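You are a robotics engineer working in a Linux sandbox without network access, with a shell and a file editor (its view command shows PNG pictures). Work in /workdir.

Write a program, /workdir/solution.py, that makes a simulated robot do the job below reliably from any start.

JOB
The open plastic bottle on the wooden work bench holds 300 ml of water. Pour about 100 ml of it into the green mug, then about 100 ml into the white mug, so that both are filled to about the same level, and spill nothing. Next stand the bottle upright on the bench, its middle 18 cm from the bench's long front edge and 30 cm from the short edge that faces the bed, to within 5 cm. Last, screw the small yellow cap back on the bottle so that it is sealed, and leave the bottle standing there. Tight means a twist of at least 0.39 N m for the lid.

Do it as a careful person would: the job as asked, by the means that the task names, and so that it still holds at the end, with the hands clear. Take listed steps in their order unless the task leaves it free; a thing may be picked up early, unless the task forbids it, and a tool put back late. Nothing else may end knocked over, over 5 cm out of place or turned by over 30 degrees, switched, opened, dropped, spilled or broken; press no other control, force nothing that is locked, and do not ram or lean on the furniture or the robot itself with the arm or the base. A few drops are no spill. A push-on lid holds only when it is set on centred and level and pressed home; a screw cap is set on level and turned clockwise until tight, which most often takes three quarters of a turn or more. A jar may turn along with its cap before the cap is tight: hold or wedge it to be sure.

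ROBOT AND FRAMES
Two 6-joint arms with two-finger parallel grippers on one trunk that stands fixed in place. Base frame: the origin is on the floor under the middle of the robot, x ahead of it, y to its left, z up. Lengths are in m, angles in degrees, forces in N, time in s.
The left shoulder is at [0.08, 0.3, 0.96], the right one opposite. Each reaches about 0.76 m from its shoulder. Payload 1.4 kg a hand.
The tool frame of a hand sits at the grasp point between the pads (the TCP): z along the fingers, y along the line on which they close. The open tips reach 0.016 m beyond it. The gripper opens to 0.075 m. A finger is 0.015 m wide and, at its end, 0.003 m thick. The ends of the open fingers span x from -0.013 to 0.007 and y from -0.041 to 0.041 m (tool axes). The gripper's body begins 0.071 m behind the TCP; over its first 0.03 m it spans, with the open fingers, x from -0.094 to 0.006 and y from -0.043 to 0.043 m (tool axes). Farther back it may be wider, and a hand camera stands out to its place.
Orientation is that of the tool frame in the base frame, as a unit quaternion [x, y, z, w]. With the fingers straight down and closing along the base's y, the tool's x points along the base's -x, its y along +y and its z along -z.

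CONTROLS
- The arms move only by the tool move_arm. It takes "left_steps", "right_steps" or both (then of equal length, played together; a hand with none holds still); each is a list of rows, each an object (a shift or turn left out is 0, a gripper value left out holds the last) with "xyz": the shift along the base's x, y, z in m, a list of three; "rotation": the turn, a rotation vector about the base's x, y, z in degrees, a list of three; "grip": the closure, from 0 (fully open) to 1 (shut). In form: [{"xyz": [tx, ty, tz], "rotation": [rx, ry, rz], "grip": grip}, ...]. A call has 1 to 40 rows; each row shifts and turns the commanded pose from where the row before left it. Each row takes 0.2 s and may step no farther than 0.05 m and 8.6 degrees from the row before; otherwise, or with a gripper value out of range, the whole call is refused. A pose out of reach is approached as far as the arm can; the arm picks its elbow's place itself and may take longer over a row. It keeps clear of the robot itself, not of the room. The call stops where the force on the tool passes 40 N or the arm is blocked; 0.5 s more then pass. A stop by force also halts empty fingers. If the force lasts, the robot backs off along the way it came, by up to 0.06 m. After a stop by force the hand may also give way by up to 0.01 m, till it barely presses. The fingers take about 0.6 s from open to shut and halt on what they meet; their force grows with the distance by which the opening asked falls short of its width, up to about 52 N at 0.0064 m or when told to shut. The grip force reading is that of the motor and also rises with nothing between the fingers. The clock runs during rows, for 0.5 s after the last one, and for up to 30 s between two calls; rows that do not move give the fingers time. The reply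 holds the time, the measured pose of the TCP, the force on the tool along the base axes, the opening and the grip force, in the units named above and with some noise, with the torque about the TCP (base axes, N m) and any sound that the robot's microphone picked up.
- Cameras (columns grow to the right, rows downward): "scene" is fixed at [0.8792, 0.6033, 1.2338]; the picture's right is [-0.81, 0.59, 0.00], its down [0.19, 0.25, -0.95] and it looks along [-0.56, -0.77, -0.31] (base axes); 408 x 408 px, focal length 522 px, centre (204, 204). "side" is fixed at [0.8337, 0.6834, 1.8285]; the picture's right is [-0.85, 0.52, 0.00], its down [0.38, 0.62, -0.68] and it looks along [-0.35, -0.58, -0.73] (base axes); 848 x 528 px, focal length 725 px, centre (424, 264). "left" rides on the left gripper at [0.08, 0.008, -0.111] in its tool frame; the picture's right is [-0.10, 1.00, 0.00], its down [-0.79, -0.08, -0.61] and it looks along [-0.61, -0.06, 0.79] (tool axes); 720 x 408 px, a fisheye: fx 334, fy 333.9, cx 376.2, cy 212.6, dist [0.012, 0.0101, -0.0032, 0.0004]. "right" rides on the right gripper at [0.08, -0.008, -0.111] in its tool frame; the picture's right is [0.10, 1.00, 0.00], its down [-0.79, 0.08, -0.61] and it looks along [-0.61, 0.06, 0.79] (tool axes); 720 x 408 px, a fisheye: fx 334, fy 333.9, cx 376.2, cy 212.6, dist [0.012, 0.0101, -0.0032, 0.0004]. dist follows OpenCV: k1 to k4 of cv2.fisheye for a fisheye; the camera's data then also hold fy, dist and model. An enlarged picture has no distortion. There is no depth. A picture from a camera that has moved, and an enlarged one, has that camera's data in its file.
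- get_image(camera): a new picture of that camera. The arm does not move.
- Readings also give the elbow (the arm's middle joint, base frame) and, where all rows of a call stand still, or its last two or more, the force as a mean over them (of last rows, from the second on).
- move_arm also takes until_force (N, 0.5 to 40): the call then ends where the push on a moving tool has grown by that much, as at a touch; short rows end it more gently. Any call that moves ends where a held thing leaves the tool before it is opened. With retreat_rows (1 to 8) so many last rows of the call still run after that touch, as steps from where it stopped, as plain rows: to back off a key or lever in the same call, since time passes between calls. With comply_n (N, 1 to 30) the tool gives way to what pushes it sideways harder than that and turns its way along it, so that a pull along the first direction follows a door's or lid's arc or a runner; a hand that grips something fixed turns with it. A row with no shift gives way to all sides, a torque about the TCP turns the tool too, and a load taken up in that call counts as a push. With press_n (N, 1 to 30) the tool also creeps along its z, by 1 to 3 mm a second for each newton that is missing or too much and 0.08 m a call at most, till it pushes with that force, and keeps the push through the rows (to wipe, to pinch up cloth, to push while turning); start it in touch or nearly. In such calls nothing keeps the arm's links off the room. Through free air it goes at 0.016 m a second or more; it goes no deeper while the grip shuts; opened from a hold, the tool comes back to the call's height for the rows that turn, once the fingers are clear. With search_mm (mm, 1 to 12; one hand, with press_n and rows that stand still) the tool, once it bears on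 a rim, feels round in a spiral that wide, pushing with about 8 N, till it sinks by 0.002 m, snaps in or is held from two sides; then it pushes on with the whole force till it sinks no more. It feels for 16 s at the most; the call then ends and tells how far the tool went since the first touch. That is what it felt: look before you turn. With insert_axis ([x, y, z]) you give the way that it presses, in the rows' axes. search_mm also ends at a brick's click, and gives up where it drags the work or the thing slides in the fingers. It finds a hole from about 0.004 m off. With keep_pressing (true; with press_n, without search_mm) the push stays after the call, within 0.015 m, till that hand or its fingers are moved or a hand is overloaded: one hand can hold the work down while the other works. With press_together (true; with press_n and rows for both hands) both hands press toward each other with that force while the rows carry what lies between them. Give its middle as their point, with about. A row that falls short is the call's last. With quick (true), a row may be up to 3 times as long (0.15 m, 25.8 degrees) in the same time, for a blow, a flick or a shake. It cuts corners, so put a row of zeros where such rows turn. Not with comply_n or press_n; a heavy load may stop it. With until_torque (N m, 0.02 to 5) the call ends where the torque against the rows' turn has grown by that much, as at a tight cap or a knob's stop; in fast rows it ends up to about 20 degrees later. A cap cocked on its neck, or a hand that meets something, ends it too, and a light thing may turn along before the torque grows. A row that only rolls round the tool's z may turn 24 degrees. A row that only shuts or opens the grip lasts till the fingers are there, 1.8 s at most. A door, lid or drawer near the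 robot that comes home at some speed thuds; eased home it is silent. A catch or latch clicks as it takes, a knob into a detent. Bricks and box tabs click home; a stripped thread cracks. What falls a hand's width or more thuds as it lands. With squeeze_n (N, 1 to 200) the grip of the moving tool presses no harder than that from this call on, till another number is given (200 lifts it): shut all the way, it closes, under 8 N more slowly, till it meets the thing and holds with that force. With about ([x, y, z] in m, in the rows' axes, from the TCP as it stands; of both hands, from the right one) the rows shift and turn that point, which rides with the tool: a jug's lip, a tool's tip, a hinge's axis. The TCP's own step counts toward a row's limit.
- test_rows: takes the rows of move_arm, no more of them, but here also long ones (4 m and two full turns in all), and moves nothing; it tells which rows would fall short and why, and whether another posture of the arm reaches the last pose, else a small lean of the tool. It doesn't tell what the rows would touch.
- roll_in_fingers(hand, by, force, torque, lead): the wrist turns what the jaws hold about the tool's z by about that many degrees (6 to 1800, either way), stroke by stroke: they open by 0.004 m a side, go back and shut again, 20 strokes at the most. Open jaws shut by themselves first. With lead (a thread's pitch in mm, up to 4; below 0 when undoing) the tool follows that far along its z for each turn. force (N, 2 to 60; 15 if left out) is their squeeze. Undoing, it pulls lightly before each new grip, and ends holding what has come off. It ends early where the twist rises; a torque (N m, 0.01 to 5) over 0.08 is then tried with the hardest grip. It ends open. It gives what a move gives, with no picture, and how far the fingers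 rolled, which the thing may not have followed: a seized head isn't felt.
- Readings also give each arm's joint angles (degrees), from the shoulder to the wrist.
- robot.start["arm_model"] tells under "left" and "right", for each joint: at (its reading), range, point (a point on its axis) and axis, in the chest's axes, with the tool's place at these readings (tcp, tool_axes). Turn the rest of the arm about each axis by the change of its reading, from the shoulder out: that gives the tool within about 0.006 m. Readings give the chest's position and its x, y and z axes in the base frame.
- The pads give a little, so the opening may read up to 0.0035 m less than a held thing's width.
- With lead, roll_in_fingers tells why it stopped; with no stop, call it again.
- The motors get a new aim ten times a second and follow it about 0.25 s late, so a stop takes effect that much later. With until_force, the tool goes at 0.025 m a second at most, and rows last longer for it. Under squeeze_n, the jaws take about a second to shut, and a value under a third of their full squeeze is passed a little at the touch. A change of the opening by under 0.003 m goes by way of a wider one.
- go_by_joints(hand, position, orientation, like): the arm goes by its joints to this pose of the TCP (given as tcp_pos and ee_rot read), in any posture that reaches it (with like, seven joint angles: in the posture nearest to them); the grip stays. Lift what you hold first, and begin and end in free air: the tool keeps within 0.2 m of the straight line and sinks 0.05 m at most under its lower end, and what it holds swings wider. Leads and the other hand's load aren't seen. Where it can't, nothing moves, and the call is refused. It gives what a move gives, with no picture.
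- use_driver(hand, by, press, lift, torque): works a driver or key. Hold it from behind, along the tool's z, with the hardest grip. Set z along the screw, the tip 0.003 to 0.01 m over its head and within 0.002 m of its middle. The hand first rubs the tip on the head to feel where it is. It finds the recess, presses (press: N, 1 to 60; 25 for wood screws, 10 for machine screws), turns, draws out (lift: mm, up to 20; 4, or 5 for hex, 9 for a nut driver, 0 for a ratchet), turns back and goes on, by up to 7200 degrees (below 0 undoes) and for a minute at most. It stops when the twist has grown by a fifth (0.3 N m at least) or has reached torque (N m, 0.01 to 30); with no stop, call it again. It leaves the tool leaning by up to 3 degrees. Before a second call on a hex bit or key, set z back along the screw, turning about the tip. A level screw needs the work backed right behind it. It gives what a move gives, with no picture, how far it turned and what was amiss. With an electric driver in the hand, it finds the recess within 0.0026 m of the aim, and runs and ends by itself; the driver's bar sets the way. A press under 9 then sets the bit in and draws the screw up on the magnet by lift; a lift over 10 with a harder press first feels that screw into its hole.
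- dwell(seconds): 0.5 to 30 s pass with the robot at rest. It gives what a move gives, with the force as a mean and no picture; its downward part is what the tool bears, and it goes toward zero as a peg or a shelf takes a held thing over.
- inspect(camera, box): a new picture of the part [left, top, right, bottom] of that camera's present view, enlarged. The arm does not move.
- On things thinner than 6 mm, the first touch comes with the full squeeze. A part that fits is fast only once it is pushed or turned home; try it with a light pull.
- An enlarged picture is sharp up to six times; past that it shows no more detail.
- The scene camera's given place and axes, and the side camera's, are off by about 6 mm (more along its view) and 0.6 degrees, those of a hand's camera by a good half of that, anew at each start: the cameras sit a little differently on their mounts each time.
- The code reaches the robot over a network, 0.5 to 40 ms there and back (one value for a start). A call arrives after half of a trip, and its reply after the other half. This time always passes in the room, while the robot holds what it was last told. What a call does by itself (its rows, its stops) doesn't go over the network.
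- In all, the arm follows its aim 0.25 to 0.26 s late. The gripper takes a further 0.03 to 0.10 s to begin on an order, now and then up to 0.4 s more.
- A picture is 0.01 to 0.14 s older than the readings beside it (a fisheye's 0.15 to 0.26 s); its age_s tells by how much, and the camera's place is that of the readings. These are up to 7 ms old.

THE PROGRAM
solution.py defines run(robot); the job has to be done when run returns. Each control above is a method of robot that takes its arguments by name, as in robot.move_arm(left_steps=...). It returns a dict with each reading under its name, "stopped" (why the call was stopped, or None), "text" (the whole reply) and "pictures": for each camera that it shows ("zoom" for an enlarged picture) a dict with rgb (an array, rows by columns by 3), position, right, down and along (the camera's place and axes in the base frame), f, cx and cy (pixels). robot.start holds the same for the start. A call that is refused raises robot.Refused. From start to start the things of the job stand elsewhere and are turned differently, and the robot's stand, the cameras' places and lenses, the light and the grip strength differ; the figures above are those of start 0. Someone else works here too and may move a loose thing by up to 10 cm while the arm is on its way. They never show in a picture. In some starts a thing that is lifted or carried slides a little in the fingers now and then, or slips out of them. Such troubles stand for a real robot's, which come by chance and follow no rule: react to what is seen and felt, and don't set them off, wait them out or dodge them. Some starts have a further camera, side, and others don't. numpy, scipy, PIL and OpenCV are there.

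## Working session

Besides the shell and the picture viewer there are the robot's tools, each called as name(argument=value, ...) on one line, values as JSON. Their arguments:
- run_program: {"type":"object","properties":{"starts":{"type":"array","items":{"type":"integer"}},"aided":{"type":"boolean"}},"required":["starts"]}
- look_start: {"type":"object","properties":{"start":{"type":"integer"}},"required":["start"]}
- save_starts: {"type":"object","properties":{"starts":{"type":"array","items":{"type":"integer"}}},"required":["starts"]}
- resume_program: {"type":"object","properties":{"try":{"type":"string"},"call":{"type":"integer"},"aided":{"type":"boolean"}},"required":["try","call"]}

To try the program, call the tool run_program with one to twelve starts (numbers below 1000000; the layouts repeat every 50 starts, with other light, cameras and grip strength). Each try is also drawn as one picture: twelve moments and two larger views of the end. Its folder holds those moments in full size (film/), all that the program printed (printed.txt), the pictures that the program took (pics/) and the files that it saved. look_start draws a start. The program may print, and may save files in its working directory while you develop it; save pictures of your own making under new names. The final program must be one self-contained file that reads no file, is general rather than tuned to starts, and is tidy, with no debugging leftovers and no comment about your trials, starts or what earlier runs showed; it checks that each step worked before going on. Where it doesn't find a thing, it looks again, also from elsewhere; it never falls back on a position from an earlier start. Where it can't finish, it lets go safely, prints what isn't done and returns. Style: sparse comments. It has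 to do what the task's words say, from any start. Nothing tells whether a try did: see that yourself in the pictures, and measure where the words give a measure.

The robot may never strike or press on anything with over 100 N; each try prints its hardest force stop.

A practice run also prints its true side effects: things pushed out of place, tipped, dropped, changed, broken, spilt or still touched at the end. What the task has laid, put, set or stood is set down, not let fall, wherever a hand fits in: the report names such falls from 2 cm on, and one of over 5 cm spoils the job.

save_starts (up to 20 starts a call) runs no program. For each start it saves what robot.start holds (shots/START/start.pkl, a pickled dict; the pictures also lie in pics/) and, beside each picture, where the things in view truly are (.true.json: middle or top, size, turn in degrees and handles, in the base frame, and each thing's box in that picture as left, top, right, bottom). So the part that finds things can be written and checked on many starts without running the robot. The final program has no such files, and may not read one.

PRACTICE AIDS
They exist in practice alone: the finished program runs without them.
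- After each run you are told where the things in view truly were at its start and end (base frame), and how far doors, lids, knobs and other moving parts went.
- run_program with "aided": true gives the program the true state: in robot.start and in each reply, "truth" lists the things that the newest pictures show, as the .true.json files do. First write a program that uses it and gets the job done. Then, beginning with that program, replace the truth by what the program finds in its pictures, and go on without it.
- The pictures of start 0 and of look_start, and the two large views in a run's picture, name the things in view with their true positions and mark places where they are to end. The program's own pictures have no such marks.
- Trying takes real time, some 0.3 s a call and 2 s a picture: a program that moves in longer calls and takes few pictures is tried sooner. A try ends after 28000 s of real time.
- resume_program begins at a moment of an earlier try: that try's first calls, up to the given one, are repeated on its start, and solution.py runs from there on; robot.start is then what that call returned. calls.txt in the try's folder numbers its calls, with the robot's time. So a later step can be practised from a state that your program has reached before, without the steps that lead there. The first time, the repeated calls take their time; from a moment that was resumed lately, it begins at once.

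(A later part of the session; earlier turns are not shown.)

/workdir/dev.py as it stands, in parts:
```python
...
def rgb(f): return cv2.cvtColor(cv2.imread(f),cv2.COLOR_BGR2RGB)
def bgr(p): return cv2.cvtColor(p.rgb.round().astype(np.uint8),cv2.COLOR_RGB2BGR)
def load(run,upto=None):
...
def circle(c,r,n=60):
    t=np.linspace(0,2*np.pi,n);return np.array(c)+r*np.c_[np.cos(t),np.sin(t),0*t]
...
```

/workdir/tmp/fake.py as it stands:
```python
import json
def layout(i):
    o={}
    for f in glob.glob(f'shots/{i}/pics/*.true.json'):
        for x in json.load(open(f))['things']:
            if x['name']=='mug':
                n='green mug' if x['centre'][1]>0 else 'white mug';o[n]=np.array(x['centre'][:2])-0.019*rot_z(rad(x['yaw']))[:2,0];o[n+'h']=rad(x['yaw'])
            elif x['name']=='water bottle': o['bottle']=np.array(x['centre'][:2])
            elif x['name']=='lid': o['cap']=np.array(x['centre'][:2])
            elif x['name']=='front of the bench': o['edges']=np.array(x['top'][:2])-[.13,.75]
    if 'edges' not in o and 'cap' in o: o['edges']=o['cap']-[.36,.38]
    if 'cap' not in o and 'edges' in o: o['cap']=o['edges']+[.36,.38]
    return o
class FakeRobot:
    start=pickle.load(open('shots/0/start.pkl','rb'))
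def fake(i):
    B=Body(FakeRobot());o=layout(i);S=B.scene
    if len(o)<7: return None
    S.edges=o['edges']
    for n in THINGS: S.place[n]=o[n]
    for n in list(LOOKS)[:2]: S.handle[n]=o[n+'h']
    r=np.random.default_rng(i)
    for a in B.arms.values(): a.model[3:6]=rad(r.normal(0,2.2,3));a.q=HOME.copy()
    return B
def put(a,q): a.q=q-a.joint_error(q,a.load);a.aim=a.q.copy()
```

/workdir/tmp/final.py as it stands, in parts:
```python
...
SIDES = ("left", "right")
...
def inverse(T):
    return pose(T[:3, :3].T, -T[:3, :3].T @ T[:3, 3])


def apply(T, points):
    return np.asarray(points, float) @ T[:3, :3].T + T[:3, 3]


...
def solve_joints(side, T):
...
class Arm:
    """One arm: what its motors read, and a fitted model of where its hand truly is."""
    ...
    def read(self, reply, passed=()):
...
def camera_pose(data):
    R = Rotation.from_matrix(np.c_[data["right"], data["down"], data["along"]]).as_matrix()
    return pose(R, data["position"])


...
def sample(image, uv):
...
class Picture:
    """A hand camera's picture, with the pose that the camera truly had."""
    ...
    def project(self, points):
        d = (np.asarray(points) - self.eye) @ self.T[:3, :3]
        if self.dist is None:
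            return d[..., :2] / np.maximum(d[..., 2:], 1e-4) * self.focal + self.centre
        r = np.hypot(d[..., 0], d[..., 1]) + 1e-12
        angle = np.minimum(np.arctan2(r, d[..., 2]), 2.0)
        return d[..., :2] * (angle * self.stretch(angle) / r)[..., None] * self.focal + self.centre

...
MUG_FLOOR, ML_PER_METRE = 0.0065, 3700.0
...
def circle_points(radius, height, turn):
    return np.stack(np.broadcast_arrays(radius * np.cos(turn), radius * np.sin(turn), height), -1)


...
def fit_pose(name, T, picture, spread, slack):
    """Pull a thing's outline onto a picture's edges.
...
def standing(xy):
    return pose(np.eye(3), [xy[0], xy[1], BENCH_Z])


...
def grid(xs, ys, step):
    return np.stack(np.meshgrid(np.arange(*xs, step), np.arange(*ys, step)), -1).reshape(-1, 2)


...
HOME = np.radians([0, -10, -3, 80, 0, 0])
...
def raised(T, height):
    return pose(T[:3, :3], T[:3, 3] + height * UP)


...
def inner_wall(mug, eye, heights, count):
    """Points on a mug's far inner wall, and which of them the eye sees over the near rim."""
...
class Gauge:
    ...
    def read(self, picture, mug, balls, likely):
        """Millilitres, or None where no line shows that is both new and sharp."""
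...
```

save_starts(starts=[298793,898657,943580,435675,159374,182041,764512,363931,386576,602154,261784,249739])

```text
shots/298793: start.pkl, pics/000_scene.true.json, pics/000_right.true.json, pics/000_left.true.json, pics/000_side.true.json
shots/898657: start.pkl, pics/000_scene.true.json, pics/000_right.true.json, pics/000_left.true.json, pics/000_side.true.json
shots/943580: start.pkl, pics/000_scene.true.json, pics/000_right.true.json, pics/000_left.true.json, pics/000_side.true.json
shots/435675: start.pkl, pics/000_scene.true.json, pics/000_right.true.json, pics/000_left.true.json, pics/000_side.true.json
shots/159374: start.pkl, pics/000_scene.true.json, pics/000_right.true.json, pics/000_left.true.json, pics/000_side.true.json
shots/182041: start.pkl, pics/000_scene.true.json, pics/000_right.true.json, pics/000_left.true.json, pics/000_side.true.json
shots/764512: start.pkl, pics/000_scene.true.json, pics/000_right.true.json, pics/000_left.true.json, pics/000_side.true.json
shots/363931: start.pkl, pics/000_scene.true.json, pics/000_right.true.json, pics/000_left.true.json, pics/000_side.true.json
shots/386576: start.pkl, pics/000_scene.true.json, pics/000_right.true.json, pics/000_left.true.json, pics/000_side.true.json
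shots/602154: start.pkl, pics/000_scene.true.json, pics/000_right.true.json, pics/000_left.true.json, pics/000_side.true.json
shots/261784: start.pkl, pics/000_scene.true.json, pics/000_right.true.json, pics/000_left.true.json, pics/000_side.true.json
shots/249739: start.pkl, pics/000_scene.true.json, pics/000_right.true.json, pics/000_left.true.json, pics/000_side.true.json
```

```bash
cd /workdir; cat tmp/f1.py; cat tmp/moved.txt; cat src/see.py
```

```text
# unaided runs: unwrap the mugs' walls after pouring (needs save_starts of the start) -> tmp/m.png, tracks -> tmp/m2.png
import json
exec(open('dev.py').read());exec(open('tmp/fake.py').read())
say=lambda *a:0
MOVED={}
if os.path.exists('tmp/moved.txt'): MOVED=eval(open('tmp/moved.txt').read())
tiles=[];tracks=[]
for run in sys.argv[1:]:
    n=int(run.split('start')[1]);s=pickle.load(open(f'shots/{n}/start.pkl','rb'));arms={a:Arm(a,s) for a in SIDES}
    names=[l.split()[3] for l in open(run+'/calls.txt') if l[0].isdigit()]
    files=sorted((f for f in glob.glob(run+'/pics/*.png') if '/000_' not in f),key=lambda f:int(os.path.basename(f).split('_')[0]))
    ks=[k for k,x in enumerate(names) if x in('inspect','get_image')];assert len(ks)==len(files);F=dict(zip(ks,files))
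    def data(f):
        d=json.load(open(f[:-4]+'.json'));d['rgb']=rgb(f);return d
    P=[]
    for i in range(0,18,2):
        D=[data(f) for f in files[i:i+2]]
        for a,d in zip(SIDES,D):
            q=solve_joints(a,camera_pose(d)@inverse(arms[a].given_mount));A=arms[a];A.play=np.clip(A.play-(q-A.q),-JOINT_PLAY,JOINT_PLAY);A.q=q
        P+=[Picture(d,arms[a],arms[OTHER[a]]) for a,d in zip(SIDES,D)]
    S=calibrate(arms,P)
    ends=[k+2 for k in range(len(names)-3) if names[k:k+4]==['dwell','inspect','inspect','move_arm']]
    for k in ends:
        d=data(F[k]);best=(-1,)
        for a in SIDES:
          A=arms[a];G=camera_pose(d)
          # the zoom's axes are turned from the lens's: find a posture with this eye whose lens is a pure swing away
          from scipy.optimize import least_squares
          for name in MUGS:
            xy=np.array(MOVED.get((n,name),layout(n).get(name,S.place[name])))
            B=Body.__new__(Body);B.arms=arms;B.scene=S;PL=Planner(B)
            V=PL.views(A,apply(standing(xy),0.08*UP),(44,75),(0.17,0.5))
            if not V: continue
            def cost(v):
                C=forward(a,A.motor_angles(v[0]))@A.given_mount;return np.linalg.norm(C[:3,3]-G[:3,3])+0.05*abs(rot_log(C[:3,:3].T@G[:3,:3])[2])
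            v=min(V,key=cost)
            if cost(v)>0.035: continue
            A.q=A.motor_angles(v[0]);arms[OTHER[a]].q=HOME.copy();p=Picture(d,A,arms[OTHER[a]],0.0)
            for sh in grid((-.015,.016),(-.015,.016),.015):
                T,share,shown=fit_pose(name,standing(xy+sh),p,np.array([.003,.003,.001,.02,.02,.01]),0.01)
                if share>best[0]: best=(share,name,T,A,A.q.copy())
        if best[0]<0: print('lost',n,k);continue
        share,name,T,A,A.q=best
        H=np.arange(0.065,0.006,-0.0003);cols=[];first_r=None
        series=[j for j in ks if k-110<j<=k and 'zoom' in F[j] and np.linalg.norm(np.array(json.load(open(F[j][:-4]+'.json'))['position'])-d['position'])<0.004][3:]
        for j in series:
            p=Picture(data(F[j]),A,arms[OTHER[A.side]],0.0);wall,seen=inner_wall(T,p.eye,H[:,None],150)
            r=np.log(sample(p.smooth,p.project(wall))+4)@[1,0,-1]
            if first_r is None: first_r=r
            st=np.ma.array(-ndimage.gaussian_filter(r-first_r,(3,4),order=(1,0)),mask=~ndimage.minimum_filter(seen,(9,5)));cols.append(np.ma.median(st,axis=1).filled(0))
        r=ndimage.gaussian_filter(r,(2,2));lo,hi=np.percentile(r[seen],[8,88]);C=np.array(cols).T
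        for g,out in(((r-lo)/(hi-lo)*seen,tiles),(cv2.resize(C/np.percentile(C,98.5),(150,len(H)),interpolation=cv2.INTER_NEAREST),tracks)):
            g=cv2.cvtColor((255*g.clip(0,1)).astype(np.uint8),cv2.COLOR_GRAY2BGR)
            for v,col in((80,(0,160,255)),(100,(0,255,0)),(120,(0,160,255))):
                y=int(round((0.065-MUG_FLOOR-v/ML_PER_METRE)/0.0003));g[y,::6]=col;g[y,:12]=col;g[y,-12:]=col
            cv2.putText(g,f"{n} {name[0]} {share:.2f}",(2,12),0,0.42,(0,0,255));out.append(np.pad(g,((0,3),(0,3),(0,0)),constant_values=120))
for t,f in((tiles,'tmp/m.png'),(tracks,'tmp/m2.png')): vcat([hcat(t[i:i+8],None) for i in range(0,len(t),8)],f)
{(11652, 'white mug'): (0.498, -0.08), (10367, 'green mug'): (0.4516, 0.1999), (15043, 'white mug'): (0.4103, -0.1695)}

def best_fit(name, T, shifts, picture, spread, enough):
    """Fit an outline from ever farther starts until enough of it fits; None where little does from any."""
    fits = []
    for shift in sorted(shifts, key=np.linalg.norm):
        seen, share, shown = fit_pose(name, moved(T, shift), picture, spread, 0.006)
        fits.append((share - 0.1 * min(100 * np.linalg.norm(shift), 1), (seen, share, shown)))
        if share > max(enough * shown, 0.47):
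            break
    seen, share, shown = best_first(fits)[0]
    picture.fit = (share, shown, len(fits))  #DEV
    return seen if share > 0.2 + 0.1 * shown else None


def sight(name, T, picture, trust):
    """A thing's pose near T in a close picture, or None; its distance, told by its size, counts only by the trust."""
    across = grid((-0.012, 0.013), (-0.012, 0.013), 0.006)
    shifts = [picture.T[:3, :2] @ shift for shift in across if math.hypot(*shift) < 0.014]
    seen = best_fit(name, T, shifts, picture, NEARBY, 0.6)
    say("  sight", name, T[:3, 3], seen is None or seen[:3, 3], *picture.fit) if name not in MUGS or picture.fit[2] > 1 else 0  #DEV
    if seen is None:
        return None
    ray = unit(apply(T, LOOKS[name][0][-1][1] * UP) - picture.eye)
    return moved(seen, (trust - 1) * ((seen[:3, 3] - T[:3, 3]) @ ray) * ray)


def held_bottle(hold, picture):
    """The bottle's pose in the tool frame as the hand's own camera shows its label, or None."""
    bottle = picture.tool @ squared_up(hold)
    seen = best_fit("label", bottle, np.outer(np.arange(-15, 5) * 0.004, bottle[:3, 2]), picture, IN_JAWS, 0.72)
    return None if seen is None else squared_up(inverse(picture.tool) @ seen)


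def in_sight(eye, points, balls):
    rays = (points - eye)[..., None, :]
    along = ((rays * (balls[:, :3] - eye)).sum(-1) / (rays ** 2).sum(-1)).clip(0, 1)
    return (np.linalg.norm(eye + along[..., None] * rays - balls[:, :3], axis=-1) > balls[:, 3]).all(-1)


def inner_wall(mug, eye, heights, count):
    """Points on a mug's far inner wall, and which of them the eye sees over the near rim."""
    local = apply(inverse(mug), eye)
    turn = math.atan2(-local[1], -local[0]) + np.linspace(-1.1, 1.1, count)
    wall = circle_points(0.0335 + 0.02 * heights, heights, turn)
    at_rim = wall + (local - wall) * (MUG_HEIGHT - wall[..., 2:]) / (local[2] - wall[..., 2:])
    return apply(mug, wall), np.linalg.norm(at_rim[..., :2], axis=-1) < 0.034


class Gauge:
    """Follows the water up a mug's wall, by the line below which the wall has grown bluer than it was."""

    HEIGHTS = np.arange(0.011, 0.06, 0.0004)
    VOLUMES = (HEIGHTS - MUG_FLOOR) * ML_PER_METRE

    def __init__(self, picture, mug, balls, volume):
        self.redness, self.seen = self.unwrap(picture, mug, balls)
        # For each volume, how well the pictures so far bear out a line that has risen steadily to it.
        self.support = np.where(np.abs(self.VOLUMES - volume) < 25, 0, -np.inf)

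    def unwrap(self, picture, mug, balls):
        wall, seen = inner_wall(mug, picture.eye, self.HEIGHTS[:, None], 120)
        uv = picture.project(wall)
        redness = np.log(sample(picture.smooth, uv) + 4) @ [1, 0, -1]
        return redness, seen & picture.shows(uv) & in_sight(picture.eye, wall, balls)

    @staticmethod
    def profile(redness, seen):
        steps = np.ma.array(1100 * ndimage.gaussian_filter(redness, (2.2, 4), order=(1, 0)), mask=~seen)
        return ndimage.gaussian_filter1d(np.ma.median(steps, axis=1).filled(0) * ramp(seen.sum(1), 8, 30), 2)

    def read(self, picture, mug, balls, likely):
        """Millilitres, or None where no line shows that is both new and sharp."""
        redness, seen = self.unwrap(picture, mug, balls)
        seen = ndimage.minimum_filter(seen & self.seen, (9, 5))
        present, new = self.profile(redness, seen), self.profile(redness - self.redness, seen)
        steps = np.minimum(new, present - ndimage.median_filter(present, 41)).clip(0)
        plausible = 1 - ramp(np.abs(self.VOLUMES - likely), 35, 70)
        self.support = ndimage.maximum_filter1d(self.support, 15, origin=4)
        self.support += (np.log1p(steps * plausible) - 0.45 * ramp(seen.sum(1), 8, 30)) * ramp(self.VOLUMES, 20, 40)
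        line = self.support.argmax()
        self.steps = (self.support[line], steps[line])  #DEV
        if self.support[line] < 1.6 or steps[line] < 1:
            return None
        peak = (steps - steps[line] / 3).clip(0) * (np.abs(self.VOLUMES - self.VOLUMES[line]) < 15)
        return self.VOLUMES @ peak / peak.sum()
```

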